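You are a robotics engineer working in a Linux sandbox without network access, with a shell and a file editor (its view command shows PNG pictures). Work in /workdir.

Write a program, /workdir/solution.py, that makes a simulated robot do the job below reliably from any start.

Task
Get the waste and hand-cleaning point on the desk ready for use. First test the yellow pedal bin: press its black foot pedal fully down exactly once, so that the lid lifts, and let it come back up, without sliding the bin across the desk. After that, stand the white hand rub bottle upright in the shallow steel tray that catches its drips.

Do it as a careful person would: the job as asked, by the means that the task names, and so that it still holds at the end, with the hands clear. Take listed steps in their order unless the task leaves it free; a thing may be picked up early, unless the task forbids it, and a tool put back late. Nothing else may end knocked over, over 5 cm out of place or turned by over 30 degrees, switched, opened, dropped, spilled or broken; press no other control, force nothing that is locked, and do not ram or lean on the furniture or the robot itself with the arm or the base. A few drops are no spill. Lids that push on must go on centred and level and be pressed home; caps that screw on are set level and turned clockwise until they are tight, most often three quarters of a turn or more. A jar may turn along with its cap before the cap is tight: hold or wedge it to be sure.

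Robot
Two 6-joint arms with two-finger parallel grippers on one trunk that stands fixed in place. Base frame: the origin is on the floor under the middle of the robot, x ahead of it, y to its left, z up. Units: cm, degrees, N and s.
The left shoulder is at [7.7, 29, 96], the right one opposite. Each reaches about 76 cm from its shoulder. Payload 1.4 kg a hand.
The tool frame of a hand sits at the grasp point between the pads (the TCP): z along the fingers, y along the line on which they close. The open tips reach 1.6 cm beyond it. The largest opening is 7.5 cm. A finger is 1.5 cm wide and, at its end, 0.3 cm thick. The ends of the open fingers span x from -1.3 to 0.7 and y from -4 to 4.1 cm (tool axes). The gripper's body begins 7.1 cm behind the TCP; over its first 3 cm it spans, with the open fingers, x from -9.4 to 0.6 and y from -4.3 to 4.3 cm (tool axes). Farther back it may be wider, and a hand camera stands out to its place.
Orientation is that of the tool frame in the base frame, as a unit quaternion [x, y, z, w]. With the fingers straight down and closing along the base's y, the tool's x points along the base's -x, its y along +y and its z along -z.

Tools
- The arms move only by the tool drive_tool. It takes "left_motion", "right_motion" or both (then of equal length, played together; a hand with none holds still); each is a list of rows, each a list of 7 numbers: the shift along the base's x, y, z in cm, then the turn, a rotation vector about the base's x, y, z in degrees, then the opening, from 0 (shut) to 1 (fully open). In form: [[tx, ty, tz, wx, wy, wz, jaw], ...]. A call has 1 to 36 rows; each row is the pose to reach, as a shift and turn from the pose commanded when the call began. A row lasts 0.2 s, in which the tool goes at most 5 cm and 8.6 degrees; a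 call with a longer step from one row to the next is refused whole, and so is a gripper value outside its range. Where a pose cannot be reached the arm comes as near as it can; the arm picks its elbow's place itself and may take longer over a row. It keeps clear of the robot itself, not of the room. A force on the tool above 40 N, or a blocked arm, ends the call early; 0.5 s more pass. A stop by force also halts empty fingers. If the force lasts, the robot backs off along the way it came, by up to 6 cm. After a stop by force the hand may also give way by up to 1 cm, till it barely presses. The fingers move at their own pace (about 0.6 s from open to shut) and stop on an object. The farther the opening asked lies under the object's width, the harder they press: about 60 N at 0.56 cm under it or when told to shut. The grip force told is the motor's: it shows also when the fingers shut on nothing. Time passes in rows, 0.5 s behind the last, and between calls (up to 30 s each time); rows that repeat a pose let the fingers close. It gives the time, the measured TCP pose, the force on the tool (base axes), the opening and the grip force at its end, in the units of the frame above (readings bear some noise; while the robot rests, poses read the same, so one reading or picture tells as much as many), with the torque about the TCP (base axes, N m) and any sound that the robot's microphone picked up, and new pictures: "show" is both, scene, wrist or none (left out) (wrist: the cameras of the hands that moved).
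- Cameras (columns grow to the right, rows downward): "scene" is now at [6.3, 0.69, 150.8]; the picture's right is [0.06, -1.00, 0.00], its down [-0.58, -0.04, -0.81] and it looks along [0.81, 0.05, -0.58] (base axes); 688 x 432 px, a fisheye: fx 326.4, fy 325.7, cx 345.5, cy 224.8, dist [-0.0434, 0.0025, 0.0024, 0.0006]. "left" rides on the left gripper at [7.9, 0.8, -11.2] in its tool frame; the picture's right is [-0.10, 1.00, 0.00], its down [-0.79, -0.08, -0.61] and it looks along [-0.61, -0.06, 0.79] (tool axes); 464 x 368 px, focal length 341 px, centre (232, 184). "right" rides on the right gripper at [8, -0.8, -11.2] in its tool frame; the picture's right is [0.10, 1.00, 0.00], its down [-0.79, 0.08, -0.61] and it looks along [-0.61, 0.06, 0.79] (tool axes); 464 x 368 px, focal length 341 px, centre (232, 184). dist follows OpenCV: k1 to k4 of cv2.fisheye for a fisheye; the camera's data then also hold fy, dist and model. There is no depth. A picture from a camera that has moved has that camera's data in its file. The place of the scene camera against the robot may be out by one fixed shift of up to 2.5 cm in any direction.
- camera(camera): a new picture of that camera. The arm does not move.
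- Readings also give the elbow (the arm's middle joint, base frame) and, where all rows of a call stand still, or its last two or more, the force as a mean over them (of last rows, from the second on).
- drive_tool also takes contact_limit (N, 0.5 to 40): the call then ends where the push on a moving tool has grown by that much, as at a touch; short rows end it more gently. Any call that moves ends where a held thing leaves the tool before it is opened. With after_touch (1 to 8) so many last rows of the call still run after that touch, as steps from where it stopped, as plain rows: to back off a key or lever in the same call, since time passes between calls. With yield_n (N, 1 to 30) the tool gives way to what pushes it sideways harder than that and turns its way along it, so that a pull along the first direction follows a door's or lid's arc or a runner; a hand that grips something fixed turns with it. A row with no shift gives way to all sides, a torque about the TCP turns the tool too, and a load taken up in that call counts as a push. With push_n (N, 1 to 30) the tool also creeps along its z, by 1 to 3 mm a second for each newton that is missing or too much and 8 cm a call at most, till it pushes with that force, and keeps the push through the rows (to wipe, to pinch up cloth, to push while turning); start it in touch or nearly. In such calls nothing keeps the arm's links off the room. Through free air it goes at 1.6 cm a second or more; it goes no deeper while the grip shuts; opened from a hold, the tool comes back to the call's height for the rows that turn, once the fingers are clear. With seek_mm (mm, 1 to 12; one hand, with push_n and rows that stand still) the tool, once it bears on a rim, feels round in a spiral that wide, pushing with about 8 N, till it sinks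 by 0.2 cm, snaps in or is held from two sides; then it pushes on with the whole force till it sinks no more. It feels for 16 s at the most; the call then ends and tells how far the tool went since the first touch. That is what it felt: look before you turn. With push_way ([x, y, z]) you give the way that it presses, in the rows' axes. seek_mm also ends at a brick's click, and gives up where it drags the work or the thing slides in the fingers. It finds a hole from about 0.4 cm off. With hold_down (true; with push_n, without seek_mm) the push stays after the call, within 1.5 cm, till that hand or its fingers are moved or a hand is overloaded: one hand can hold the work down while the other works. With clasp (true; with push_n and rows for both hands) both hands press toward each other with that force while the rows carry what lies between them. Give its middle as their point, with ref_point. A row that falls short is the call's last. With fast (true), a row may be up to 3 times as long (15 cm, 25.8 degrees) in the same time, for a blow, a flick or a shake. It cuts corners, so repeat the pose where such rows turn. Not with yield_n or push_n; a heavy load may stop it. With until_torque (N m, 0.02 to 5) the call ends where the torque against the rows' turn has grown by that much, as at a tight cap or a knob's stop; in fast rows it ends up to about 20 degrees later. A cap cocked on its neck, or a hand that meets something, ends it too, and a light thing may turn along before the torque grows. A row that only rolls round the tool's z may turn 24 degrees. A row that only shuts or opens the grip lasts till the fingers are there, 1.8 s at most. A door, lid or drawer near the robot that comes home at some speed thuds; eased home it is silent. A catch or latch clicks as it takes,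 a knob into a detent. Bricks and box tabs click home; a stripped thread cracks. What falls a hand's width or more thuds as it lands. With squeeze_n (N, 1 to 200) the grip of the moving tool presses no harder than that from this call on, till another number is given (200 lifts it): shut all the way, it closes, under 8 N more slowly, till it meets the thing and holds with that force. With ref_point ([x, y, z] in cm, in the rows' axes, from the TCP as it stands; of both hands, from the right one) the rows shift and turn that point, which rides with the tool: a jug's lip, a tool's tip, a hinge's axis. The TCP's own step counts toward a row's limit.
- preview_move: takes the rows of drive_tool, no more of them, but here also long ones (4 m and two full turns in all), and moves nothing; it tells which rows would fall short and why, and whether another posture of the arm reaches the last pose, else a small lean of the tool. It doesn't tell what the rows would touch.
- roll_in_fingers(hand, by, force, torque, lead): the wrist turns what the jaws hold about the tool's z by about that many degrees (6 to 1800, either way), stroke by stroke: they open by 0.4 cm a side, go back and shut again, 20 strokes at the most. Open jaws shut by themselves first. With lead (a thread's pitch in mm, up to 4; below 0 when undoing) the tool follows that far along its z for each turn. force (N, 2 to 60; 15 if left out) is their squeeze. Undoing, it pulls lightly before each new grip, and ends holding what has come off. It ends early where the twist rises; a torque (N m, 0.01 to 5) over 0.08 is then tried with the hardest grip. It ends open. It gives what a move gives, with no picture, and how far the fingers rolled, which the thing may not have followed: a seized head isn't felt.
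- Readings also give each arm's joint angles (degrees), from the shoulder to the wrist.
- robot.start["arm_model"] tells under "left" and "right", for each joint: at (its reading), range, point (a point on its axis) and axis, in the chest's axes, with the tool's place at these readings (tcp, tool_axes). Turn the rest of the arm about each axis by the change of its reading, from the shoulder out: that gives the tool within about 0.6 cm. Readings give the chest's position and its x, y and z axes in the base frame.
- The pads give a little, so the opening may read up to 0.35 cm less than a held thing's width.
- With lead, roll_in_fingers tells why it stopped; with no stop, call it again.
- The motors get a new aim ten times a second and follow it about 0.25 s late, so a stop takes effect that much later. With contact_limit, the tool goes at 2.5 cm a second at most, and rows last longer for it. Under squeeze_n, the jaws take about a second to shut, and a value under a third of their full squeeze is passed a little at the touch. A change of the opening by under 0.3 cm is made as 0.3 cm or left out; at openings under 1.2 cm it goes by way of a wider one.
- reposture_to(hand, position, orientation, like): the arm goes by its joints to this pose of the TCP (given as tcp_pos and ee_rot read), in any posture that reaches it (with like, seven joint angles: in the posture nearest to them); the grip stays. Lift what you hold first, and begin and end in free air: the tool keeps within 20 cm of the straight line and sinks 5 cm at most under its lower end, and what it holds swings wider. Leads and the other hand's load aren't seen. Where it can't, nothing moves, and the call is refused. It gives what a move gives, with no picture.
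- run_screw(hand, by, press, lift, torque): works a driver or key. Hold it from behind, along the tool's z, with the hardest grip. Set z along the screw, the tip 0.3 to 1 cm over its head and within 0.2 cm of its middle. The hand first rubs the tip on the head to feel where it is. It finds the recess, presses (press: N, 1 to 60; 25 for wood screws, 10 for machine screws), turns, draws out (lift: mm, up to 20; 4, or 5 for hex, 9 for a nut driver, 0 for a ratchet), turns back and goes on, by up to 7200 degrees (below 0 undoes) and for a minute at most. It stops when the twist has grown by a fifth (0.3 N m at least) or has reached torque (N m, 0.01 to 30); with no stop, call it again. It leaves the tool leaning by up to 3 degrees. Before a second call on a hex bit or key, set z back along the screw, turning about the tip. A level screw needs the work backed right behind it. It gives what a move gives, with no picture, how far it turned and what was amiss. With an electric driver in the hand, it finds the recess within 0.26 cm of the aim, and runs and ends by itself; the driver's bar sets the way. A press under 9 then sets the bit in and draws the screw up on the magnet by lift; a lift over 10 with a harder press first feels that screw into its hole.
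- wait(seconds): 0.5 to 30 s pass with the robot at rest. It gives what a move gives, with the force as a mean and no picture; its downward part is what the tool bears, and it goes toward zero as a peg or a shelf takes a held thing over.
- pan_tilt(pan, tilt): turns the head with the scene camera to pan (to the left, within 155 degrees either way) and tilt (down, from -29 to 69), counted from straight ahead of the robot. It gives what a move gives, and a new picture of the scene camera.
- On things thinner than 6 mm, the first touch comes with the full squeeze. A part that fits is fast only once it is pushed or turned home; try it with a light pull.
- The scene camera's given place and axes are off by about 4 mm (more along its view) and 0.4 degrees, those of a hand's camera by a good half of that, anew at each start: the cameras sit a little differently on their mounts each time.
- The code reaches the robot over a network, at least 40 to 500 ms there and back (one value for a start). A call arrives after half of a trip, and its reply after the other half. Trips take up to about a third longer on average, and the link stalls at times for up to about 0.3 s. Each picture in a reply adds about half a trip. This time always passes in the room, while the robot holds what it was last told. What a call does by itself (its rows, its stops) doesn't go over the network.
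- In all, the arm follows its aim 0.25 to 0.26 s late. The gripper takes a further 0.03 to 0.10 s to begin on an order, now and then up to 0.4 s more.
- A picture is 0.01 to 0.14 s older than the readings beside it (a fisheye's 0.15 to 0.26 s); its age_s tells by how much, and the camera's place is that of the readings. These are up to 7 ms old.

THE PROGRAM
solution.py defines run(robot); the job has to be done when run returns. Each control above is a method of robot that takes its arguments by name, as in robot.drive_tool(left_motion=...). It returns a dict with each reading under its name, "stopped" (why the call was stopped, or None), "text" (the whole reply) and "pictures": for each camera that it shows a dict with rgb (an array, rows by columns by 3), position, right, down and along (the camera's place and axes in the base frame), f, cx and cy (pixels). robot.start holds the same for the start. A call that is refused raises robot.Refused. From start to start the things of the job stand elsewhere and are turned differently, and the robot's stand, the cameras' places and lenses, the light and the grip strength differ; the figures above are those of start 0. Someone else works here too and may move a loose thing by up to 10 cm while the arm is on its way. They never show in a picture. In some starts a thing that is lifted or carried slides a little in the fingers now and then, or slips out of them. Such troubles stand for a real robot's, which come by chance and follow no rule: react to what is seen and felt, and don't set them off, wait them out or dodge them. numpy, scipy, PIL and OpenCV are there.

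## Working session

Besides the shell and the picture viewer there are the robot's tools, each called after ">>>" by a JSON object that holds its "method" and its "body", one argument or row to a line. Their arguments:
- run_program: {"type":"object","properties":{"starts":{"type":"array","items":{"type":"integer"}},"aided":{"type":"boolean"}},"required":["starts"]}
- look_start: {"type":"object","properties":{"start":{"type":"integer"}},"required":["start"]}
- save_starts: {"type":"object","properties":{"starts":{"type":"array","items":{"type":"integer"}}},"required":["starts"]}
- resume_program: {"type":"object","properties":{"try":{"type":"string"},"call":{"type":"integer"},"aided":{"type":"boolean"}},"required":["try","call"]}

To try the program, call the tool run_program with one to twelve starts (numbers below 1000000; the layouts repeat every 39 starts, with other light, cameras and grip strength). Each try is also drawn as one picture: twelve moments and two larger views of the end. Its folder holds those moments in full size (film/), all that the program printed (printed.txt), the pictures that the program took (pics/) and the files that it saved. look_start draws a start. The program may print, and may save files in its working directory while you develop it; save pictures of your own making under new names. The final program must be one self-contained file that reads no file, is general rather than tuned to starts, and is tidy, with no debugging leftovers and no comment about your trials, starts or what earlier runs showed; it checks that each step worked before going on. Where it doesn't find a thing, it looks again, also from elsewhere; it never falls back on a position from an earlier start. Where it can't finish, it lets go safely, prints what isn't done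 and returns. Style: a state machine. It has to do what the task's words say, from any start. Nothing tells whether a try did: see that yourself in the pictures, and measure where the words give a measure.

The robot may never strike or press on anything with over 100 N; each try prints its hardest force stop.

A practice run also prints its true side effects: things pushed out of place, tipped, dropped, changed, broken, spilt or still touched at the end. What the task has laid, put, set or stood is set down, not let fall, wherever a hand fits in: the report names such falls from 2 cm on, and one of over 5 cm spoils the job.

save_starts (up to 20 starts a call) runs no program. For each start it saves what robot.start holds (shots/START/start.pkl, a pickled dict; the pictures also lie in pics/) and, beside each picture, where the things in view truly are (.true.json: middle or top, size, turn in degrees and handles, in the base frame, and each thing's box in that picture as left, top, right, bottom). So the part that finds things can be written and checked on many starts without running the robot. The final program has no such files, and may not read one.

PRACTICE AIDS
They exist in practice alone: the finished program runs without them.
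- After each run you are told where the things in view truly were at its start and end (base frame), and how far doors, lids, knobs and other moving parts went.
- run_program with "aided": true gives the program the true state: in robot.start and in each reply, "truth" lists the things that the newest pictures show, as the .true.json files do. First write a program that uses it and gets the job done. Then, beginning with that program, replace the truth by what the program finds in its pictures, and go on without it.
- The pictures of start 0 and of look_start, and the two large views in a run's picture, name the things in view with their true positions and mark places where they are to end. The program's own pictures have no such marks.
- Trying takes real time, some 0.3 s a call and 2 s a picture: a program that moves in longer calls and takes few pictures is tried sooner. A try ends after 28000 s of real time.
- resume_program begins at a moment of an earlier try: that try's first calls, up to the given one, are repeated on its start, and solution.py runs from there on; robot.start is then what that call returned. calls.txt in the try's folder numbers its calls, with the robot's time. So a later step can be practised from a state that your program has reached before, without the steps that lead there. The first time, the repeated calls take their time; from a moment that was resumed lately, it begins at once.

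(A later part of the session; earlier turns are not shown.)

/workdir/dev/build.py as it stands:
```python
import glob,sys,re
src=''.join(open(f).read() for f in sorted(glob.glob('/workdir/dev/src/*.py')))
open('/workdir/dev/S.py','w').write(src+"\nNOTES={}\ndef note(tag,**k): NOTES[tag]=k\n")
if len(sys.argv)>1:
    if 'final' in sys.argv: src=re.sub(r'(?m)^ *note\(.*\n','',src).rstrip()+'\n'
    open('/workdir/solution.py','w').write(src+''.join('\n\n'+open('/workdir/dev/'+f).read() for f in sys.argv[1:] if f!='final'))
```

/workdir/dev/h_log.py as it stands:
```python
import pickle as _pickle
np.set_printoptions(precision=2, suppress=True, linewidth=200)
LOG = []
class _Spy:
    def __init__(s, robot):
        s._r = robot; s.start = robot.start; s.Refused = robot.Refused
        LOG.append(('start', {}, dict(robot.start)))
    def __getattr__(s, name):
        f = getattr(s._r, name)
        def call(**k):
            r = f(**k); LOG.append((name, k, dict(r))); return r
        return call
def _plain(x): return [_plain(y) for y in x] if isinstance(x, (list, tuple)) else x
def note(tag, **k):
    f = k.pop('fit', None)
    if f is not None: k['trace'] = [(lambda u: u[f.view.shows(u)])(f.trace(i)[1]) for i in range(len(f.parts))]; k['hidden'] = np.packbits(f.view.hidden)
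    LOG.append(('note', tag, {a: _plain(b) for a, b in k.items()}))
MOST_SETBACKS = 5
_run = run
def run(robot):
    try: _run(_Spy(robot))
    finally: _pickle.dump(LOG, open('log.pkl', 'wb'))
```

```bash
cd /workdir/dev && python3 build.py h_log.py && python3 -c "import S" && sed -n '/def aim_at_pedal/,/def bear_down/p' src/60_job.py
```

```text
    def aim_at_pedal(self):
        layout = self.layout
        spot = layout.bin.of(PEDAL_SPOT)
        arm, rotation = self.send_out([plan_press(arm, layout, self.tried) for arm in self.arms], spot, FINGERTIP)
        if layout.bottle:
            last, layout.bottle = layout.bottle, need(self.track(find_bottle, layout.bottle, np.concatenate(BOTTLE)), "the bottle is gone")
            if np.linalg.norm(layout.bottle.origin - last.origin) > 2.0:
                raise Setback("the bottle has been moved")
        seen = np.zeros(7)
        arm.grip(0.0)
        for before, play in ((UP - 3 * rotation[:, 2], 1.4), (1.2 * UP, 0.4), (1.2 * UP, 0.25)):
            view = arm.look()
            if layout.bottle:
                view.cover([displaced(layout.bottle, seen, arm.position).of(BOTTLE_ROOM)], 0)
            seen = need(sight_pedal(view, arm.position, layout.bin, seen, play), "the hand does not see the pedal")
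            spot = layout.bin.of(turned("Z", seen[6]) @ PEDAL_SPOT) + seen[:3]
            arm.go(spot + before - rotation @ FINGERTIP, twisted(seen[3:6]) @ rotation, pace=1.5)
            arm.settle()
        return State.PRESS_PEDAL

    def bear_down(self, force, position, rotation):
```

>>> {"method": "run_program", "body": {
  "starts": [1119,1120,1121,1122,1123,1124,1125,1126,1127,1128,1129,1130]
}}

```text
start 1119: the program ran to its end; ended at 123 s after 72 calls; force stops 0; side effects: none; picture: runs/018_start1119/film.png
truly, at the start (base frame, cm): soiled waste bin pedal middle [62.2, -13.4, 78.9], turned to -0.0 degrees (shut 0.0, open 6.0); hand rub bottle middle [67.2, 7.0, 84.5], turned 162.0 degrees; instrument tray top [57.5, 24.3, 75.3], turned 142.0 degrees; instrument tray middle [57.5, 24.3, 75.9], turned 142.0 degrees
truly, at the end (base frame, cm): soiled waste bin pedal middle [62.2, -13.4, 78.9], turned to -0.0 degrees (shut 0.0, open 6.0); hand rub bottle middle [57.6, 24.7, 84.9], turned 178.0 degrees; instrument tray top [57.5, 24.3, 75.3], turned 142.0 degrees
truly, parts that move: soiled waste bin pedal turns from 0 (shut) to 6 (open) degrees: -0 at the start, -0 to 6.5 on the way, -0 at the end; soiled waste bin lid turns from 0 (shut) to 94 (open) degrees: -0 at the start, -0 to 30.2 on the way, -0 at the end; desk phone nine key slides from 0 (shut) to 2 (open) mm: -0 at the start, -0 to -0 on the way, -0 at the end

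start 1120: the program ran to its end; ended at 129 s after 71 calls; force stops 0; side effects: none; picture: runs/018_start1120/film.png
truly, at the start (base frame, cm): soiled waste bin pedal middle [59.6, -18.8, 78.9], turned to -0.0 degrees (shut 0.0, open 6.0); hand rub bottle middle [56.0, -11.0, 84.5], turned 150.0 degrees; instrument tray middle [69.6, 21.0, 75.9], turned -94.0 degrees
truly, at the end (base frame, cm): soiled waste bin pedal middle [59.6, -18.8, 78.9], turned to -0.0 degrees (shut 0.0, open 6.0); hand rub bottle middle [69.5, 20.2, 84.9], turned -176.0 degrees
truly, parts that move: soiled waste bin pedal turns from 0 (shut) to 6 (open) degrees: -0 at the start, -0 to 6.5 on the way, -0 at the end; soiled waste bin lid turns from 0 (shut) to 94 (open) degrees: -0 at the start, -0 to 19.3 on the way, -0 at the end; desk phone nine key slides from 0 (shut) to 2 (open) mm: -0 at the start, -0 to -0 on the way, -0 at the end

start 1121: the program ran to its end; ended at 119 s after 67 calls; force stops 0; side effects: none; picture: runs/018_start1121/film.png
truly, at the start (base frame, cm): soiled waste bin pedal middle [50.5, -19.2, 78.9], turned to -0.0 degrees (shut 0.0, open 6.0); hand rub bottle middle [50.2, 0.3, 84.5], turned 137.0 degrees; instrument tray top [58.3, 17.4, 75.3], turned -117.0 degrees; instrument tray middle [58.3, 17.4, 75.9], turned -117.0 degrees
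truly, at the end (base frame, cm): soiled waste bin pedal middle [50.5, -19.2, 78.9], turned to -0.0 degrees (shut 0.0, open 6.0); hand rub bottle middle [58.2, 17.3, 84.9], turned 162.0 degrees
truly, parts that move: soiled waste bin pedal turns from 0 (shut) to 6 (open) degrees: -0 at the start, -0 to 6.5 on the way, -0 at the end; soiled waste bin lid turns from 0 (shut) to 94 (open) degrees: -0 at the start, -0 to 34.9 on the way, -0 at the end; desk phone zero key slides from 0 (shut) to 2 (open) mm: -0 at the start, -0 to -0 on the way, -0 at the end; desk phone nine key slides from 0 (shut) to 2 (open) mm: -0 at the start, -0 to -0 on the way, -0 at the end

start 1122: the program ran to its end; ended at 121 s after 67 calls; force stops 0; side effects: none; picture: runs/018_start1122/film.png
truly, at the start (base frame, cm): soiled waste bin pedal middle [54.7, -15.5, 78.9], turned to -0.0 degrees (shut 0.0, open 6.0); hand rub bottle middle [53.7, 4.8, 84.5], turned 108.0 degrees; instrument tray top [67.9, 11.5, 75.3], turned 81.0 degrees; instrument tray middle [67.9, 11.5, 75.9], turned 81.0 degrees
truly, at the end (base frame, cm): soiled waste bin pedal middle [54.7, -15.5, 78.9], turned to -0.0 degrees (shut 0.0, open 6.0); hand rub bottle middle [68.3, 11.7, 84.9], turned 121.0 degrees; instrument tray top [67.9, 11.5, 75.3], turned 81.0 degrees
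truly, parts that move: soiled waste bin pedal turns from 0 (shut) to 6 (open) degrees: -0 at the start, -0 to 6.5 on the way, -0 at the end; soiled waste bin lid turns from 0 (shut) to 94 (open) degrees: -0 at the start, -0 to 18.9 on the way, -0 at the end; desk phone nine key slides from 0 (shut) to 2 (open) mm: -0 at the start, -0 to -0 on the way, -0 at the end

start 1123: the program ran to its end; ended at 277 s after 161 calls; force stops 0; side effects: none; picture: runs/018_start1123/film.png
truly, at the start (base frame, cm): soiled waste bin pedal middle [64.3, -17.5, 78.9], turned to -0.0 degrees (shut 0.0, open 6.0); hand rub bottle middle [75.7, 0.7, 84.5], turned 154.0 degrees; instrument tray top [64.5, 26.0, 75.3], turned -45.0 degrees; instrument tray middle [64.5, 26.0, 75.9], turned -45.0 degrees
truly, at the end (base frame, cm): soiled waste bin pedal middle [64.3, -17.5, 78.9], turned to -0.0 degrees (shut 0.0, open 6.0); hand rub bottle middle [64.5, 25.6, 84.9], turned 162.0 degrees
truly, parts that move: soiled waste bin pedal turns from 0 (shut) to 6 (open) degrees: -0 at the start, -0 to 6.5 on the way, -0 at the end; soiled waste bin lid turns from 0 (shut) to 94 (open) degrees: -0 at the start, -0 to 22.2 on the way, -0 at the end
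LIFT_BOTTLE: the left arm stopped: stopped in row 2 (left hand): the held thing left the tool; the commanded pose is now the measured one
LIFT_BOTTLE: the left arm stopped: stopped in row 5 (left hand): the held thing left the tool; the commanded pose is now the measured one
CARRY_BOTTLE: the left arm stopped: stopped in row 4 (left hand): the held thing left the tool; the commanded pose is now the measured one
LIFT_BOTTLE: the left arm stopped: stopped in row 5 (left hand): the held thing left the tool; the commanded pose is now the measured one

start 1124: the program ran to its end; ended at 144 s after 65 calls; force stops 0; side effects: none; picture: runs/018_start1124/film.png
truly, at the start (base frame, cm): soiled waste bin pedal middle [65.5, -6.8, 78.9], turned to -0.0 degrees (shut 0.0, open 6.0); hand rub bottle middle [64.0, 17.2, 84.5], turned 76.0 degrees; instrument tray top [65.2, 38.8, 75.3], turned -147.0 degrees
truly, at the end (base frame, cm): soiled waste bin pedal middle [65.5, -6.8, 78.9], turned to -0.0 degrees (shut 0.0, open 6.0); hand rub bottle middle [65.5, 38.5, 84.9], turned 89.0 degrees; instrument tray top [65.2, 38.8, 75.3], turned -147.0 degrees
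truly, parts that move: soiled waste bin pedal turns from 0 (shut) to 6 (open) degrees: -0 at the start, -0 to 6.5 on the way, -0 at the end; soiled waste bin lid turns from 0 (shut) to 94 (open) degrees: -0 at the start, -0 to 26 on the way, -0 at the end; desk phone zero key slides from 0 (shut) to 2 (open) mm: -0 at the start, -0 to -0 on the way, -0 at the end; desk phone nine key slides from 0 (shut) to 2 (open) mm: -0 at the start, -0 to -0 on the way, -0 at the end; cove light switch turns from -9 (shut) to 9 (open) degrees: 9 at the start, 9 to 9 on the way, 9 at the end; wall spot switch turns from -9 (shut) to 9 (open) degrees: 9 at the start, 9 to 9 on the way, 9 at the end

start 1125: the program ran to its end; ended at 118 s after 70 calls; force stops 0; side effects: none; picture: runs/018_start1125/film.png
truly, at the start (base frame, cm): soiled waste bin pedal middle [33.9, -64.0, 78.9], turned to -0.0 degrees (shut 0.0, open 6.0); hand rub bottle middle [33.9, -54.0, 84.5], turned 59.0 degrees; instrument tray top [59.7, -34.6, 75.3], turned 78.0 degrees; instrument tray middle [59.7, -34.6, 75.9], turned 78.0 degrees
truly, at the end (base frame, cm): soiled waste bin pedal middle [33.9, -64.0, 78.9], turned to -0.0 degrees (shut 0.0, open 6.0); hand rub bottle middle [59.9, -35.1, 84.9], turned 97.0 degrees; instrument tray top [59.7, -34.6, 75.3], turned 78.0 degrees; treatment plan sheet middle [11.9, -87.4, 75.0], its own corners [[-6.2, -86.4, 75.0], [5.0, -104.2, 75.1], [30.1, -88.3, 75.1], [18.9, -70.6, 75.0]], 100% lying open
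truly, parts that move: soiled waste bin pedal turns from 0 (shut) to 6 (open) degrees: -0 at the start, -0 to 6.5 on the way, -0 at the end; soiled waste bin lid turns from 0 (shut) to 94 (open) degrees: -0 at the start, -0 to 20.1 on the way, -0 at the end; desk phone nine key slides from 0 (shut) to 2 (open) mm: -0 at the start, -0 to -0 on the way, -0 at the end

start 1126: the program ran to its end; ended at 181 s after 91 calls; force stops 0; side effects: none; picture: runs/018_start1126/film.png
truly, at the start (base frame, cm): soiled waste bin pedal middle [56.1, -23.3, 78.9], turned to -0.0 degrees (shut 0.0, open 6.0); hand rub bottle middle [61.7, -1.2, 84.5], turned 128.0 degrees; instrument tray top [67.3, 15.6, 75.3], turned 154.0 degrees; instrument tray middle [67.3, 15.6, 75.9], turned 154.0 degrees
truly, at the end (base frame, cm): soiled waste bin pedal middle [56.1, -23.3, 78.9], turned to -0.0 degrees (shut 0.0, open 6.0); hand rub bottle middle [67.2, 15.2, 84.9], turned 142.0 degrees
truly, parts that move: soiled waste bin pedal turns from 0 (shut) to 6 (open) degrees: -0 at the start, -0 to 6.5 on the way, -0 at the end; soiled waste bin lid turns from 0 (shut) to 94 (open) degrees: -0 at the start, -0 to 40.9 on the way, -0 at the end; desk phone nine key slides from 0 (shut) to 2 (open) mm: -0 at the start, -0 to -0 on the way, -0 at the end
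CARRY_BOTTLE: the left arm stopped: stopped in row 3 (left hand): the held thing left the tool; the commanded pose is now the measured one

start 1127: the program ran to its end; ended at 121 s after 70 calls; force stops 0; side effects: none; picture: runs/018_start1127/film.png
truly, at the start (base frame, cm): soiled waste bin pedal middle [57.2, -16.1, 78.9], turned to -0.0 degrees (shut 0.0, open 6.0); hand rub bottle middle [66.4, 2.6, 84.5], turned 57.0 degrees; instrument tray top [56.1, 21.0, 75.3], turned -88.0 degrees; instrument tray middle [56.1, 21.0, 75.9], turned -88.0 degrees
truly, at the end (base frame, cm): soiled waste bin pedal middle [57.2, -16.1, 78.9], turned to -0.0 degrees (shut 0.0, open 6.0); hand rub bottle middle [56.5, 20.8, 84.9], turned 80.0 degrees; instrument tray top [56.1, 21.0, 75.3], turned -88.0 degrees
truly, parts that move: soiled waste bin pedal turns from 0 (shut) to 6 (open) degrees: -0 at the start, -0 to 6.5 on the way, -0 at the end; soiled waste bin lid turns from 0 (shut) to 94 (open) degrees: -0 at the start, -0 to 38.2 on the way, -0 at the end; desk phone nine key slides from 0 (shut) to 2 (open) mm: -0 at the start, -0 to -0 on the way, -0 at the end

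start 1128: the program ran to its end; ended at 168 s after 85 calls; force stops 0; side effects: none; picture: runs/018_start1128/film.png
truly, at the start (base frame, cm): soiled waste bin pedal middle [58.0, -9.0, 78.9], turned to -0.0 degrees (shut 0.0, open 6.0); hand rub bottle middle [52.7, 15.2, 84.5], turned 174.0 degrees; instrument tray top [69.2, 14.2, 75.3], turned 1.0 degrees
truly, at the end (base frame, cm): soiled waste bin pedal middle [58.0, -9.0, 78.9], turned to -0.0 degrees (shut 0.0, open 6.0); hand rub bottle middle [69.6, 14.3, 84.9], turned 171.0 degrees; instrument tray top [69.2, 14.2, 75.3], turned 1.0 degrees
truly, parts that move: soiled waste bin pedal turns from 0 (shut) to 6 (open) degrees: -0 at the start, -0 to 6.5 on the way, -0 at the end; soiled waste bin lid turns from 0 (shut) to 94 (open) degrees: -0 at the start, -0 to 26 on the way, -0 at the end; desk phone zero key slides from 0 (shut) to 2 (open) mm: -0 at the start, -0 to -0 on the way, -0 at the end; desk phone nine key slides from 0 (shut) to 2 (open) mm: -0 at the start, -0 to -0 on the way, -0 at the end
LIFT_BOTTLE: the left arm stopped: stopped in row 4 (left hand): the held thing left the tool; the commanded pose is now the measured one

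start 1129: the program ran to its end; ended at 120 s after 68 calls; force stops 0; side effects: none; picture: runs/018_start1129/film.png
truly, at the start (base frame, cm): soiled waste bin pedal middle [70.2, -24.9, 78.9], turned to -0.0 degrees (shut 0.0, open 6.0); hand rub bottle middle [53.8, -3.0, 84.5], turned 79.0 degrees; instrument tray top [69.2, -0.4, 75.3], turned 88.0 degrees; instrument tray middle [69.2, -0.4, 75.9], turned 88.0 degrees
truly, at the end (base frame, cm): soiled waste bin pedal middle [70.2, -24.9, 78.9], turned to -0.0 degrees (shut 0.0, open 6.0); hand rub bottle middle [69.4, -0.4, 84.9], turned 99.0 degrees; instrument tray top [69.2, -0.4, 75.3], turned 88.0 degrees
truly, parts that move: soiled waste bin pedal turns from 0 (shut) to 6 (open) degrees: -0 at the start, -0 to 6.5 on the way, -0 at the end; soiled waste bin lid turns from 0 (shut) to 94 (open) degrees: -0 at the start, -0 to 12.5 on the way, -0 at the end

start 1130: the program ran to its end; ended at 126 s after 69 calls; force stops 0; side effects: none; picture: runs/018_start1130/film.png
truly, at the start (base frame, cm): soiled waste bin pedal middle [50.7, -24.2, 78.9], turned to -0.0 degrees (shut 0.0, open 6.0); hand rub bottle middle [59.5, -5.7, 84.5], turned -38.0 degrees; instrument tray top [53.4, 20.0, 75.3], turned -108.0 degrees; instrument tray middle [53.4, 20.0, 75.9], turned -108.0 degrees
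truly, at the end (base frame, cm): soiled waste bin pedal middle [50.7, -24.2, 78.9], turned to -0.0 degrees (shut 0.0, open 6.0); hand rub bottle middle [53.5, 19.9, 84.9], turned -17.0 degrees
truly, parts that move: soiled waste bin pedal turns from 0 (shut) to 6 (open) degrees: -0 at the start, -0 to 6.5 on the way, -0 at the end; soiled waste bin lid turns from 0 (shut) to 94 (open) degrees: -0 at the start, -0 to 35.7 on the way, -0 at the end
```

```bash
cd /workdir && ls dev dev/src && wc -l dev/src/*.py && cat dev/build.py && cat dev/src/00_head.py dev/src/10_kin.py dev/src/20_view.py
```

```text
dev:
S.py
build.py
e1.py
ed.py
h_log.py
kin0.py
lib.py
logs.py
mk.sh
mont.py
shifts.pkl
show.py
sl.py
src
src_bak1
st.py
stats.py
t1.py
t10.py
t11.py
t12.py
t13.py
t14.py
t15.py
t2.py
t3.py
t4.py
t5.py
t6.py
t7.py
t8.py
t9.py
tl.py
vis.py
x1.py
x2.py
x3.py
x4.py
xbase.py

dev/src:
00_head.py
10_kin.py
20_view.py
30_things.py
40_arm.py
50_plan.py
60_job.py
   73 dev/src/00_head.py
  107 dev/src/10_kin.py
  290 dev/src/20_view.py
  187 dev/src/30_things.py
  121 dev/src/40_arm.py
  136 dev/src/50_plan.py
  352 dev/src/60_job.py
 1266 total
import glob,sys,re
src=''.join(open(f).read() for f in sorted(glob.glob('/workdir/dev/src/*.py')))
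open('/workdir/dev/S.py','w').write(src+"\nNOTES={}\ndef note(tag,**k): NOTES[tag]=k\n")
if len(sys.argv)>1:
    if 'final' in sys.argv: src=re.sub(r'(?m)^ *note\(.*\n','',src).rstrip()+'\n'
    open('/workdir/solution.py','w').write(src+''.join('\n\n'+open('/workdir/dev/'+f).read() for f in sys.argv[1:] if f!='final'))
"""Test the pedal bin once, then stand the hand rub bottle in its drip tray.

Lengths are in cm, angles in degrees and forces in N, all in the robot's base frame.
"""
from enum import Enum, auto
from functools import cached_property
from itertools import product
from typing import NamedTuple

import cv2
import numpy as np
from scipy import ndimage
from scipy.spatial import ConvexHull
from scipy.spatial.transform import Rotation

UP = np.array([0.0, 0.0, 1.0])


def unit(vectors):
    return vectors / (np.linalg.norm(vectors, axis=-1, keepdims=True) + 1e-12)


def turned(axes, *angles):
    """Rotation matrices for turns about the named axes, one after the other."""
    angles = np.stack(np.broadcast_arrays(*angles), axis=-1)
    matrices = Rotation.from_euler(axes, angles.reshape(-1, len(axes)), degrees=True).as_matrix()
    return matrices.reshape(*angles.shape[:-1], 3, 3)


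def heading(angle):
    return np.array([np.cos(np.radians(angle)), np.sin(np.radians(angle)), 0.0])


def bearing(vector):
    return np.degrees(np.arctan2(vector[1], vector[0]))


def twisted(vectors):
    """Rotation matrices for rotation vectors."""
    return Rotation.from_rotvec(np.radians(vectors)).as_matrix()


class Pose(NamedTuple):
    rotation: np.ndarray
    origin: np.ndarray

    def of(self, points):
        """Where points given in this frame lie in the base frame."""
        return points @ self.rotation.T + self.origin

    def __matmul__(self, other):
        return Pose(self.rotation @ other.rotation, self.of(other.origin))

    def inverse(self):
        return Pose(self.rotation.T, -self.origin @ self.rotation)


def lathe(*profile):
    """Points of a solid of revolution about z, given as (radius, height) pairs."""
    angle = np.radians(np.arange(0, 360, 5))
    return np.concatenate([np.stack([r * np.cos(angle), r * np.sin(angle), np.full_like(angle, h)], axis=1)
                           for r, h in profile])


def slab(length, width, corner, *profile):
    """Points of a plate with rounded corners, given as (inset, height) pairs."""
    angle = np.radians(np.arange(5, 360, 10))
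    way = np.stack([np.cos(angle), np.sin(angle)], axis=1)
    core = np.sign(way) * [length / 2 - corner, width / 2 - corner]
    return np.concatenate([np.column_stack([core + (corner - inset) * way, np.full_like(angle, h)])
                           for inset, h in profile])


# ---------------------------------------------------------------- the arms' geometry

# Joint order: swing, shoulder, elbow, wrist pitch, wrist yaw, wrist roll.
SHOULDER_OUT, UPPER_ARM, FOREARM, WRIST = 2.0, 26.4, np.array([24.5, 0.0, 6.0]), 7.4
TCP_IN_WRIST = np.array([4.4, 0.0, 16.63])
FINGERTIP = np.array([0.0, 0.0, 1.6])
LEVEL_TOOL = np.array([[0.0, 0.0, 1.0], [0.0, 1.0, 0.0], [-1.0, 0.0, 0.0]])
MOST_SPAN = 51.45  # from shoulder to wrist, with the elbow still a little bent
JOINT_LOW = np.array([-140.0, -70.0, 20.0, -84.0, -80.0, -112.0])
JOINT_HIGH = np.array([140.0, 112.0, 165.0, 84.0, 80.0, 112.0])
STIFFNESS = np.array([80.0, 80.0, 80.0, 11.0, 10.0, 10.0])  # N m per radian

# Balls (x, y, z, radius) in the tool frame that fill out one finger, the gripper and its camera.
FINGER_BALLS = np.array([[-0.3, 0.2, 0.9, 0.8], [-0.4, 0.4, -1.2, 1.1], [-0.9, 0.8, -3.6, 1.5],
                         [-0.9, 1.0, -6.0, 1.6], [-3.4, 1.0, -6.0, 1.6], [-6.0, 0.6, -7.2, 1.1], [-8.3, 0.6, -7.6, 1.0]])
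BODY_BALLS = np.array([[x, y, -8.2, 1.2] for x in (-8.4, -5.7, -3.0, -0.4) for y in (-3.3, 0.0, 3.3)]
                      + [[x, y, -11.0, 1.8] for x in (-7.6, -4.4, -1.2) for y in (-3.8, 0.0, 3.8)]
                      + [[-4.4, 0.0, z, 3.3] for z in (-14.0, -17.0)])
CAMERA_BALLS = np.array([[8.5, 0.0, -12.0, 2.1], [5.5, 0.0, -12.3, 1.0], [2.5, 0.0, -12.6, 1.0]])
# Corners of the convex pieces of one finger and of the gripper's body, as its own camera sees them.
FINGER_PIECES = [np.array([[x, y, z] for x in (-1.3, 0.7) for y, z in corners])
                 for corners in ([(0, 1.6), (0.3, 1.6), (0, -1.2), (0.8, -1.2)],
                                 [(0, -1.2), (0.8, -1.2), (2.9, -5.0), (2.9, -7.0), (0, -7.0)])]
BODY_PIECE = np.array(list(product((-9.4, 0.6), (-6.0, 6.0), (-9.5, -6.4))))


def tool_axes(yaw, pitch, roll=0.0):
    """Tool orientation with the fingers heading along yaw and pitch degrees below level."""
    return turned("ZYX", yaw, pitch, roll) @ LEVEL_TOOL


class Chain:
    """The kinematics of one arm. Postures are arrays of joint angles and may be stacked."""

    def __init__(self, start, side):
        self.side, self.sign = side, 1.0 if side == "left" else -1.0
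        points = np.array(start["arm_model"][side]["point"]) + start["chest position"]
        self.base = np.array([points[0, 0], points[0, 1], points[1, 2]])

    def posture(self, reply):
        swing, shoulder, _, elbow, pitch, yaw, roll = reply[self.side + "_joint angles"]
        return np.array([-self.sign * swing, shoulder, elbow, pitch, self.sign * (yaw - 90), -self.sign * roll])

    def frames(self, posture):
        """Origins and axes of the links from the turret to the tool."""
        swing, shoulder, elbow, pitch, yaw, roll = np.moveaxis(posture, -1, 0)
        axes = [turned("Z", swing), turned("ZY", swing, shoulder), turned("ZY", swing, shoulder + elbow - 90),
                turned("ZY", swing, shoulder + elbow - 90 + pitch)]
        axes.append(axes[3] @ turned("Z", yaw))
        axes.append(axes[4] @ turned("X", roll) @ LEVEL_TOOL)
        links = [SHOULDER_OUT * axes[0][..., 0], UPPER_ARM * axes[1][..., 2], axes[2] @ FOREARM,
                 WRIST * axes[3][..., 0], axes[5] @ TCP_IN_WRIST]
        return self.base + np.cumsum([0 * links[0], *links], axis=0), axes

    def tool(self, posture):
        origins, axes = self.frames(posture)
        return origins[5], axes[5]

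    def solve(self, position, rotation, short=1.0):
        """The posture for a tool pose, or for one that falls so much short of it; NaN where there is none."""
        wrist = position - rotation @ TCP_IN_WRIST - self.base
        swing = np.degrees(np.arctan2(wrist[..., 1], wrist[..., 0]))
        local = turned("Z", -swing) @ rotation @ LEVEL_TOOL.T
        pitch = np.arctan2(-local[..., 2, 0], local[..., 0, 0])
        yaw = np.arcsin(np.clip(local[..., 1, 0], -1, 1))
        roll = np.arctan2(-local[..., 1, 2], local[..., 1, 1])
        out = np.hypot(wrist[..., 0], wrist[..., 1]) - SHOULDER_OUT - WRIST * np.cos(pitch)
        up = wrist[..., 2] + WRIST * np.sin(pitch)
        fore = np.linalg.norm(FOREARM)
        span = np.where(np.hypot(out, up) < MOST_SPAN + short, np.clip(np.hypot(out, up), 2.0, MOST_SPAN), np.nan)
        bend = np.arccos((span ** 2 - UPPER_ARM ** 2 - fore ** 2) / (2 * UPPER_ARM * fore))
        shoulder = np.arctan2(out, up) - np.arctan2(fore * np.sin(bend), UPPER_ARM + fore * np.cos(bend))
        elbow = bend + np.arctan2(FOREARM[2], FOREARM[0])
        rest = np.degrees([shoulder, elbow, pitch - shoulder - elbow + np.pi / 2, yaw, roll])
        posture = np.stack([swing, *rest], axis=-1)
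        return np.where(allowed(posture)[..., None], posture, np.nan)

    def torques(self, posture, push, at):
        """Joint torques (N m) with which the tool point `at` exerts the force `push`."""
        origins, axes = self.frames(posture)
        point = origins[5] + axes[5] @ at
        hinges = [axes[0][..., 2], axes[1][..., 1], axes[2][..., 1], axes[3][..., 1], axes[4][..., 2], axes[4][..., 0]]
        return np.stack([np.sum(np.cross(point - origins[min(k, 4)], push) * hinge, axis=-1)
                         for k, hinge in enumerate(hinges)], axis=-1) / 100

    def balls(self, posture, opening):
        """Centres and radii of balls that fill out the arm; those of the two fingers come first."""
        origins, axes = self.frames(posture)
        finger = FINGER_BALLS + [0, opening / 2, 0, 0]
        hand = np.concatenate([finger, finger * [1, -1, 1, 1], BODY_BALLS,
                               CAMERA_BALLS + [0, 0.8 * self.sign, 0, 0]])
        links = [(5, hand),
                 (3, np.array([[0, -1.5, 0, 3.8], [0, 1.5, 0, 3.8], [3.5, 0, 3.5, 3.2], [7.4, 0, 5.8, 3.7]])),
                 (2, np.array([[x, 0, 6.0, 3.4] for x in range(6, 23, 4)] + [[2, 0, 4, 4.6], [0, 0, 0, 5.2]])),
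                 (1, np.array([[0, 0, z, 3.6] for z in range(0, 22, 4)]))]
        centres = [origins[k][..., None, :] + balls[:, :3] @ np.swapaxes(axes[k], -1, -2) for k, balls in links]
        return np.concatenate(centres, axis=-2), np.concatenate([balls[:, 3] for _, balls in links])

    def parked(self, swing):
        """The arm folded over its shoulder, clear of everything on the desk."""
        return self.solve(self.base + 26 * heading(swing) + 5 * UP, tool_axes(swing, 78))


def allowed(posture):
    return np.all((posture > JOINT_LOW) & (posture < JOINT_HIGH), axis=-1)


# ---------------------------------------------------------------- pictures

class View:
    """A picture together with the camera that took it."""

    def __init__(self, picture, shift=(0.0, 0.0, 0.0)):
        self.rgb = np.asarray(picture["rgb"], np.float32)
        self.eye = np.asarray(picture["position"], float) + shift
        self.axes = np.array([picture["right"], picture["down"], picture["along"]], float)
        self.focal = np.array([picture["f"], picture.get("fy", picture["f"])], float)
        self.centre = np.array([picture["cx"], picture["cy"]], float) - 0.5
        self.dist = picture["dist"] if picture.get("model") == "fisheye" else None
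        self.size = np.array(self.rgb.shape[1::-1])
        self.hidden = np.zeros(self.rgb.shape[:2], np.uint8)

    def project(self, points):
        local = (np.asarray(points, float) - self.eye) @ self.axes.T
        if self.dist is None:
            scale = 1.0 / np.maximum(local[..., 2], 1e-3)
        else:
            radius = np.hypot(local[..., 0], local[..., 1]) + 1e-9
            angle = np.arctan2(radius, local[..., 2])
            scale = angle * np.polyval([*self.dist[::-1], 1.0], angle ** 2) / radius
        return local[..., :2] * scale[..., None] * self.focal + self.centre

    def rays(self, pixels):
        flat = (np.asarray(pixels, float) - self.centre) / self.focal
        bent = np.linalg.norm(flat, axis=-1, keepdims=True) + 1e-9
        angle = np.arctan(bent)
        if self.dist is not None:
            for _ in range(8):
                angle = bent / np.polyval([*self.dist[::-1], 1.0], angle ** 2)
        return np.concatenate([flat / bent * np.sin(angle), np.cos(angle)], axis=-1) @ self.axes

    def on_level(self, pixel, height):
        """The point at this height that a pixel shows."""
        ray = self.rays(pixel)
        return self.eye + ray * (height - self.eye[2]) / min(ray[2], -0.05)

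    def shows(self, pixels, margin=3):
        """Which pixels lie in the picture and are not covered by anything known."""
        inside = np.all((pixels >= margin) & (pixels <= self.size - 1 - margin), axis=-1)
        return inside & (nearest(self.hidden, pixels) == 0)

    def share_shown(self, points):
        return self.shows(self.project(points)).mean()

    def before(self, solid, points):
        """Which points lie on lines of sight that pass through this convex solid, or just by it."""
        flatten = flattener(self.eye, solid.mean(axis=0))
        sides = ConvexHull(flatten(solid)).equations
        return (flatten(points) @ sides[:, :2].T + sides[:, 2]).max(axis=1) < 0.006

    def cover(self, solids, margin):
        """Mark what lies behind these convex solids as not to be seen."""
        for solid in solids:
            ahead = solid[(solid - self.eye) @ self.axes[2] > 0.1]
            if len(ahead):
                hull = cv2.convexHull(np.rint(self.project(ahead)).astype(np.int32))
                cv2.fillConvexPoly(self.hidden, hull, 1)
                cv2.polylines(self.hidden, [hull], True, 1, 2 * margin + 1)

    def cover_balls(self, centres, radii):
        """Mark what lies behind these balls as not to be seen."""
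        sizes = radii * self.focal[0] / np.linalg.norm(centres - self.eye, axis=1)
        for pixel, size in zip(np.rint(self.project(centres)).astype(int).tolist(), sizes):
            cv2.circle(self.hidden, pixel, int(size), 1, -1)

    @cached_property
    def smooth(self):
        return cv2.GaussianBlur(self.rgb, (0, 0), 0.8)

    @cached_property
    def tone(self):
        """Logarithmic colour, in which an edge is as strong in shade as in light."""
        return np.log(self.smooth + 25.0)

    @cached_property
    def is_pale(self):
        low, high = self.smooth.min(axis=2), self.smooth.max(axis=2)
        return (low > 0.68 * high) & (low > 0.4 * np.percentile(low, 80))

    @cached_property
    def is_yellow(self):
        red, green, blue = np.moveaxis(self.smooth, -1, 0)
        return (green - blue > 0.45 * green + 12) & (green > 0.74 * red) & (green < 1.2 * red)

    @cached_property
    def yellow(self):
        """How yellow each pixel is: 0 for grey, about 1 for the bin."""
        red, green, blue = np.moveaxis(self.smooth, -1, 0)
        amount = np.minimum(red, green) - blue - 3 * np.maximum(red - 1.35 * green, 0)
        return np.maximum(amount, 0) / (np.median(amount[self.is_yellow]) if self.is_yellow.any() else 255)

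    @cached_property
    def dark(self):
        """How dark each pixel is beside the bin's yellow, from 0 to 1."""
        level = np.median(self.smooth[self.is_yellow, 0]) if self.is_yellow.any() else 160
        return np.clip((0.8 - self.smooth.max(axis=2) / level) / 0.3, 0, 1)


def grid(left, right, top, bottom, step):
    return np.mgrid[left:right:step, top:bottom:step].reshape(2, -1).T


def grain(image, faint, blur):
    """Direction of the edges in an image as complex numbers of doubled angle, at most 1 long."""
    slope = np.atleast_3d(cv2.Sobel(image, cv2.CV_32F, 1, 0) + 1j * cv2.Sobel(image, cv2.CV_32F, 0, 1)) / 8
    field = (slope ** 2).mean(axis=2) / ((np.abs(slope) ** 2).mean(axis=2) + faint ** 2)
    return ndimage.gaussian_filter(field, blur).astype(np.complex64)


def alignment(grains, normals):
    """1 where an outline with these normals runs along the edges, -1 where it crosses them."""
    return (grains * (normals[:, 0] - 1j * normals[:, 1]) ** 2).real


def nearest(image, pixels):
    """Values of an image at the pixels nearest to an array of places."""
    index = np.clip(np.rint(pixels), 0, np.array(image.shape[1::-1]) - 1).astype(int)
    return image[index[..., 1], index[..., 0]]


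def sample(image, pixels):
    """Values of an image at an array of sub-pixel places."""
    x, y = pixels[..., 0], pixels[..., 1]
    if image.ndim == 2:
        return ndimage.map_coordinates(image, [y, x], order=1, mode="nearest")
    return np.stack([sample(image[..., k], pixels) for k in range(image.shape[2])], axis=-1)


def flattener(eye, target):
    """The projection of an ideal camera at eye that looks at target."""
    ahead = unit(target - eye)
    right = unit(np.cross(ahead, UP))
    axes = np.array([right, np.cross(ahead, right), ahead])

    def flatten(points):
        local = (points - eye) @ axes.T
        return local[:, :2] / np.maximum(local[:, 2:], 0.5)
    return flatten


def outline(eye, solids, spacing=0.009):
    """Points on the joint silhouette of convex solids seen from eye, and its direction there."""
    flatten = flattener(eye, np.concatenate(solids).mean(axis=0))
    hulls = [ConvexHull(flatten(solid)) for solid in solids]
    points, ways = [], []
    for solid, hull in zip(solids, hulls):
        loop = np.append(hull.vertices, hull.vertices[0])
        rays = unit(solid[loop] - eye)
        along = np.append(0.0, np.cumsum(np.linalg.norm(np.diff(rays, axis=0), axis=1)))
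        at = np.arange(spacing / 2, along[-1], spacing)
        point = np.stack([np.interp(at, along, solid[loop, k]) for k in range(3)], axis=1)
        way = unit(np.diff(solid[loop], axis=0)[np.searchsorted(along, at) - 1])
        keep = np.ones(len(at), bool)
        for other in hulls:
            if other is not hull:
                sides = flatten(point) @ other.equations[:, :2].T + other.equations[:, 2]
                keep &= sides.max(axis=1) > 1e-4
        points.append(point[keep])
        ways.append(way[keep])
    return np.concatenate(points), np.concatenate(ways)


def in_picture(view, points, ways):
    """Pixels of outline points, and the outward normals there."""
    pixels = view.project(points)
    along = unit(view.project(points + 0.05 * ways) - pixels)
    return pixels, np.stack([along[..., 1], -along[..., 0]], axis=-1)


def edge_strength(slope, sign):
    return sign * slope.mean(axis=-1) if sign else np.sqrt((slope ** 2).mean(axis=-1))


def find_edges(image, pixels, normals, reach, sign):
    """Offset along each normal to the best edge within reach, and that edge's strength."""
    steps = np.arange(-reach - 1.5, reach + 1.6, 0.5)
    along = np.stack([-normals[:, 1], normals[:, 0]], axis=1)
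    line = pixels[:, None] + steps[None, :, None] * normals[:, None]
    profile = sum(sample(image, line + side * along[:, None]) for side in (-1.2, 0.0, 1.2)) / 3
    slope = np.atleast_3d(profile[:, 4:] - profile[:, :-4]) / 2
    strength = np.maximum(edge_strength(slope, sign), 0.0)
    steps = steps[2:-2]
    before, here, after = strength[:, :-2], strength[:, 1:-1], strength[:, 2:]
    merit = np.sqrt(here) * np.exp(-0.5 * (steps[1:-1] / reach) ** 2) * ((here >= before) & (here > after))
    rows, best = np.arange(len(pixels)), merit.argmax(axis=1)
    before, here, after = before[rows, best], here[rows, best], after[rows, best]
    fraction = np.clip(0.5 * (after - before) / np.maximum(2 * here - before - after, 1e-9), -0.5, 0.5)
    return steps[1:-1][best] + 0.5 * fraction, here * (merit[rows, best] > 0)


class Part(NamedTuple):
    """Convex solids whose joint outline shows as an edge in a picture."""
    solids: list
    image: np.ndarray   # the form of the picture in which the edge shows best
    sign: int           # +1: the image rises outwards, -1: it falls, 0: either
    faint: float        # the weakest slope that counts as an edge
    behind: tuple = ()  # the parts that may hide this one


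class Fit:
    """Lays the outlines of a model on the edges of a picture.

    place(values) gives the model's pose. guess and spread are what is known
    of the values beforehand. shares tells for each part how much of its outline fits.
    """

    def __init__(self, view, parts, place, guess, spread):
        self.view, self.parts, self.place = view, parts, place
        self.guess, self.spread = np.array(guess, float), np.array(spread, float)
        self.values = self.guess.copy()
        self.shares = np.zeros(len(parts))

    @property
    def pose(self):
        return self.place(self.values)

    def trace(self, k):
        """Part k's outline, where other parts leave it free: own points, pixels and normals."""
        view, pose = self.view, self.pose
        points, ways = outline(view.eye, [pose.of(solid) for solid in self.parts[k].solids])
        pixels, normals = in_picture(view, points, ways)
        free = (points - view.eye) @ view.axes[2] > 1.0
        for j in self.parts[k].behind:
            for solid in self.parts[j].solids:
                free &= ~view.before(pose.of(solid), points)
        return (points[free] - pose.origin) @ pose.rotation, pixels[free], normals[free]

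    def slide(self, field, reach, step, depth):
        """The shift in the picture at which the outlines run best along the grain, and how well.

        Only those stretches count that are pale at a depth of so many pixels inside.
        """
        view = self.view
        _, pixels, normals = map(np.concatenate, zip(*map(self.trace, range(len(self.parts)))))
        seen = np.any([view.shows(pixels + shift) for shift in reach / 2 * grid(-1, 2, -1, 2, 1)], axis=0)
        least = 0.6 * max(seen.sum(), min(len(seen), 60))
        stride = 1 + seen.sum() // 120
        pixels, normals = pixels[seen][::stride], normals[seen][::stride]
        shifts = grid(-reach, reach + 1, -reach, reach + 1, step)
        moved = pixels + shifts[:, None]
        free = view.shows(moved)
        match = alignment(nearest(field, moved), normals) * nearest(view.is_pale, moved - depth * normals)
        score = np.sum(match * free, axis=1) / np.maximum(free.sum(axis=1), least / stride + 1)
        return shifts[score.argmax()], score.max()

    def search(self, merit, rounds=7, draws=300):
        """Draw values ever closer round those that merit(array of values) likes best."""
        random = np.random.default_rng(0)
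        root = np.diag(1.3 * self.spread)
        for _ in range(rounds):
            values = self.values + random.standard_normal((draws, len(self.values))) @ root.T
            score = merit(values) - 0.002 * np.sum(((values - self.guess) / self.spread) ** 2, axis=1)
            best = values[np.argsort(-score)[:draws // 10]]
            self.values = best.mean(axis=0)
            root = np.linalg.cholesky(1.3 * np.cov(best.T) + 0.1 * root @ root.T)
        return self

    def refine(self, reaches, start=None):
        """Pull the outlines onto the nearest edges, looking ever less far for them."""
        self.values = self.values if start is None else start
        for reach in reaches:
            found = []
            for k, part in enumerate(self.parts):
                points, pixels, normals = self.trace(k)
                seen = self.view.shows(pixels)
                offset, strength = find_edges(part.image, pixels[seen], normals[seen], reach, part.sign)
                found.append((points[seen], pixels[seen] + offset[:, None] * normals[seen],
                              normals[seen], strength > part.faint))
            soft = max(0.5, reach / 4)
            for _ in range(4):
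                miss = np.concatenate(self.misses(self.values, found))
                slopes = np.stack([(np.concatenate(self.misses(self.values + step, found)) - miss) / 1e-3
                                   for step in 1e-3 * np.diag(self.spread)], axis=1)
                weight = 0.25 / (soft ** 2 + miss ** 2)
                self.values = self.values - self.spread * np.linalg.solve(
                    (slopes.T * weight) @ slopes + np.eye(len(self.values)),
                    slopes.T @ (weight * miss) + (self.values - self.guess) / self.spread)
        self.shares = np.array([np.sum(np.abs(miss) < 1.2) / max(len(item[0]), 15)
                                for miss, item in zip(self.misses(self.values, found), found)])
        return self

    def misses(self, values, found):
        pose = self.place(values)
        return [np.sum((self.view.project(pose.of(points)) - edges) * normals, axis=1)[good]
                for points, edges, normals, good in found]
```

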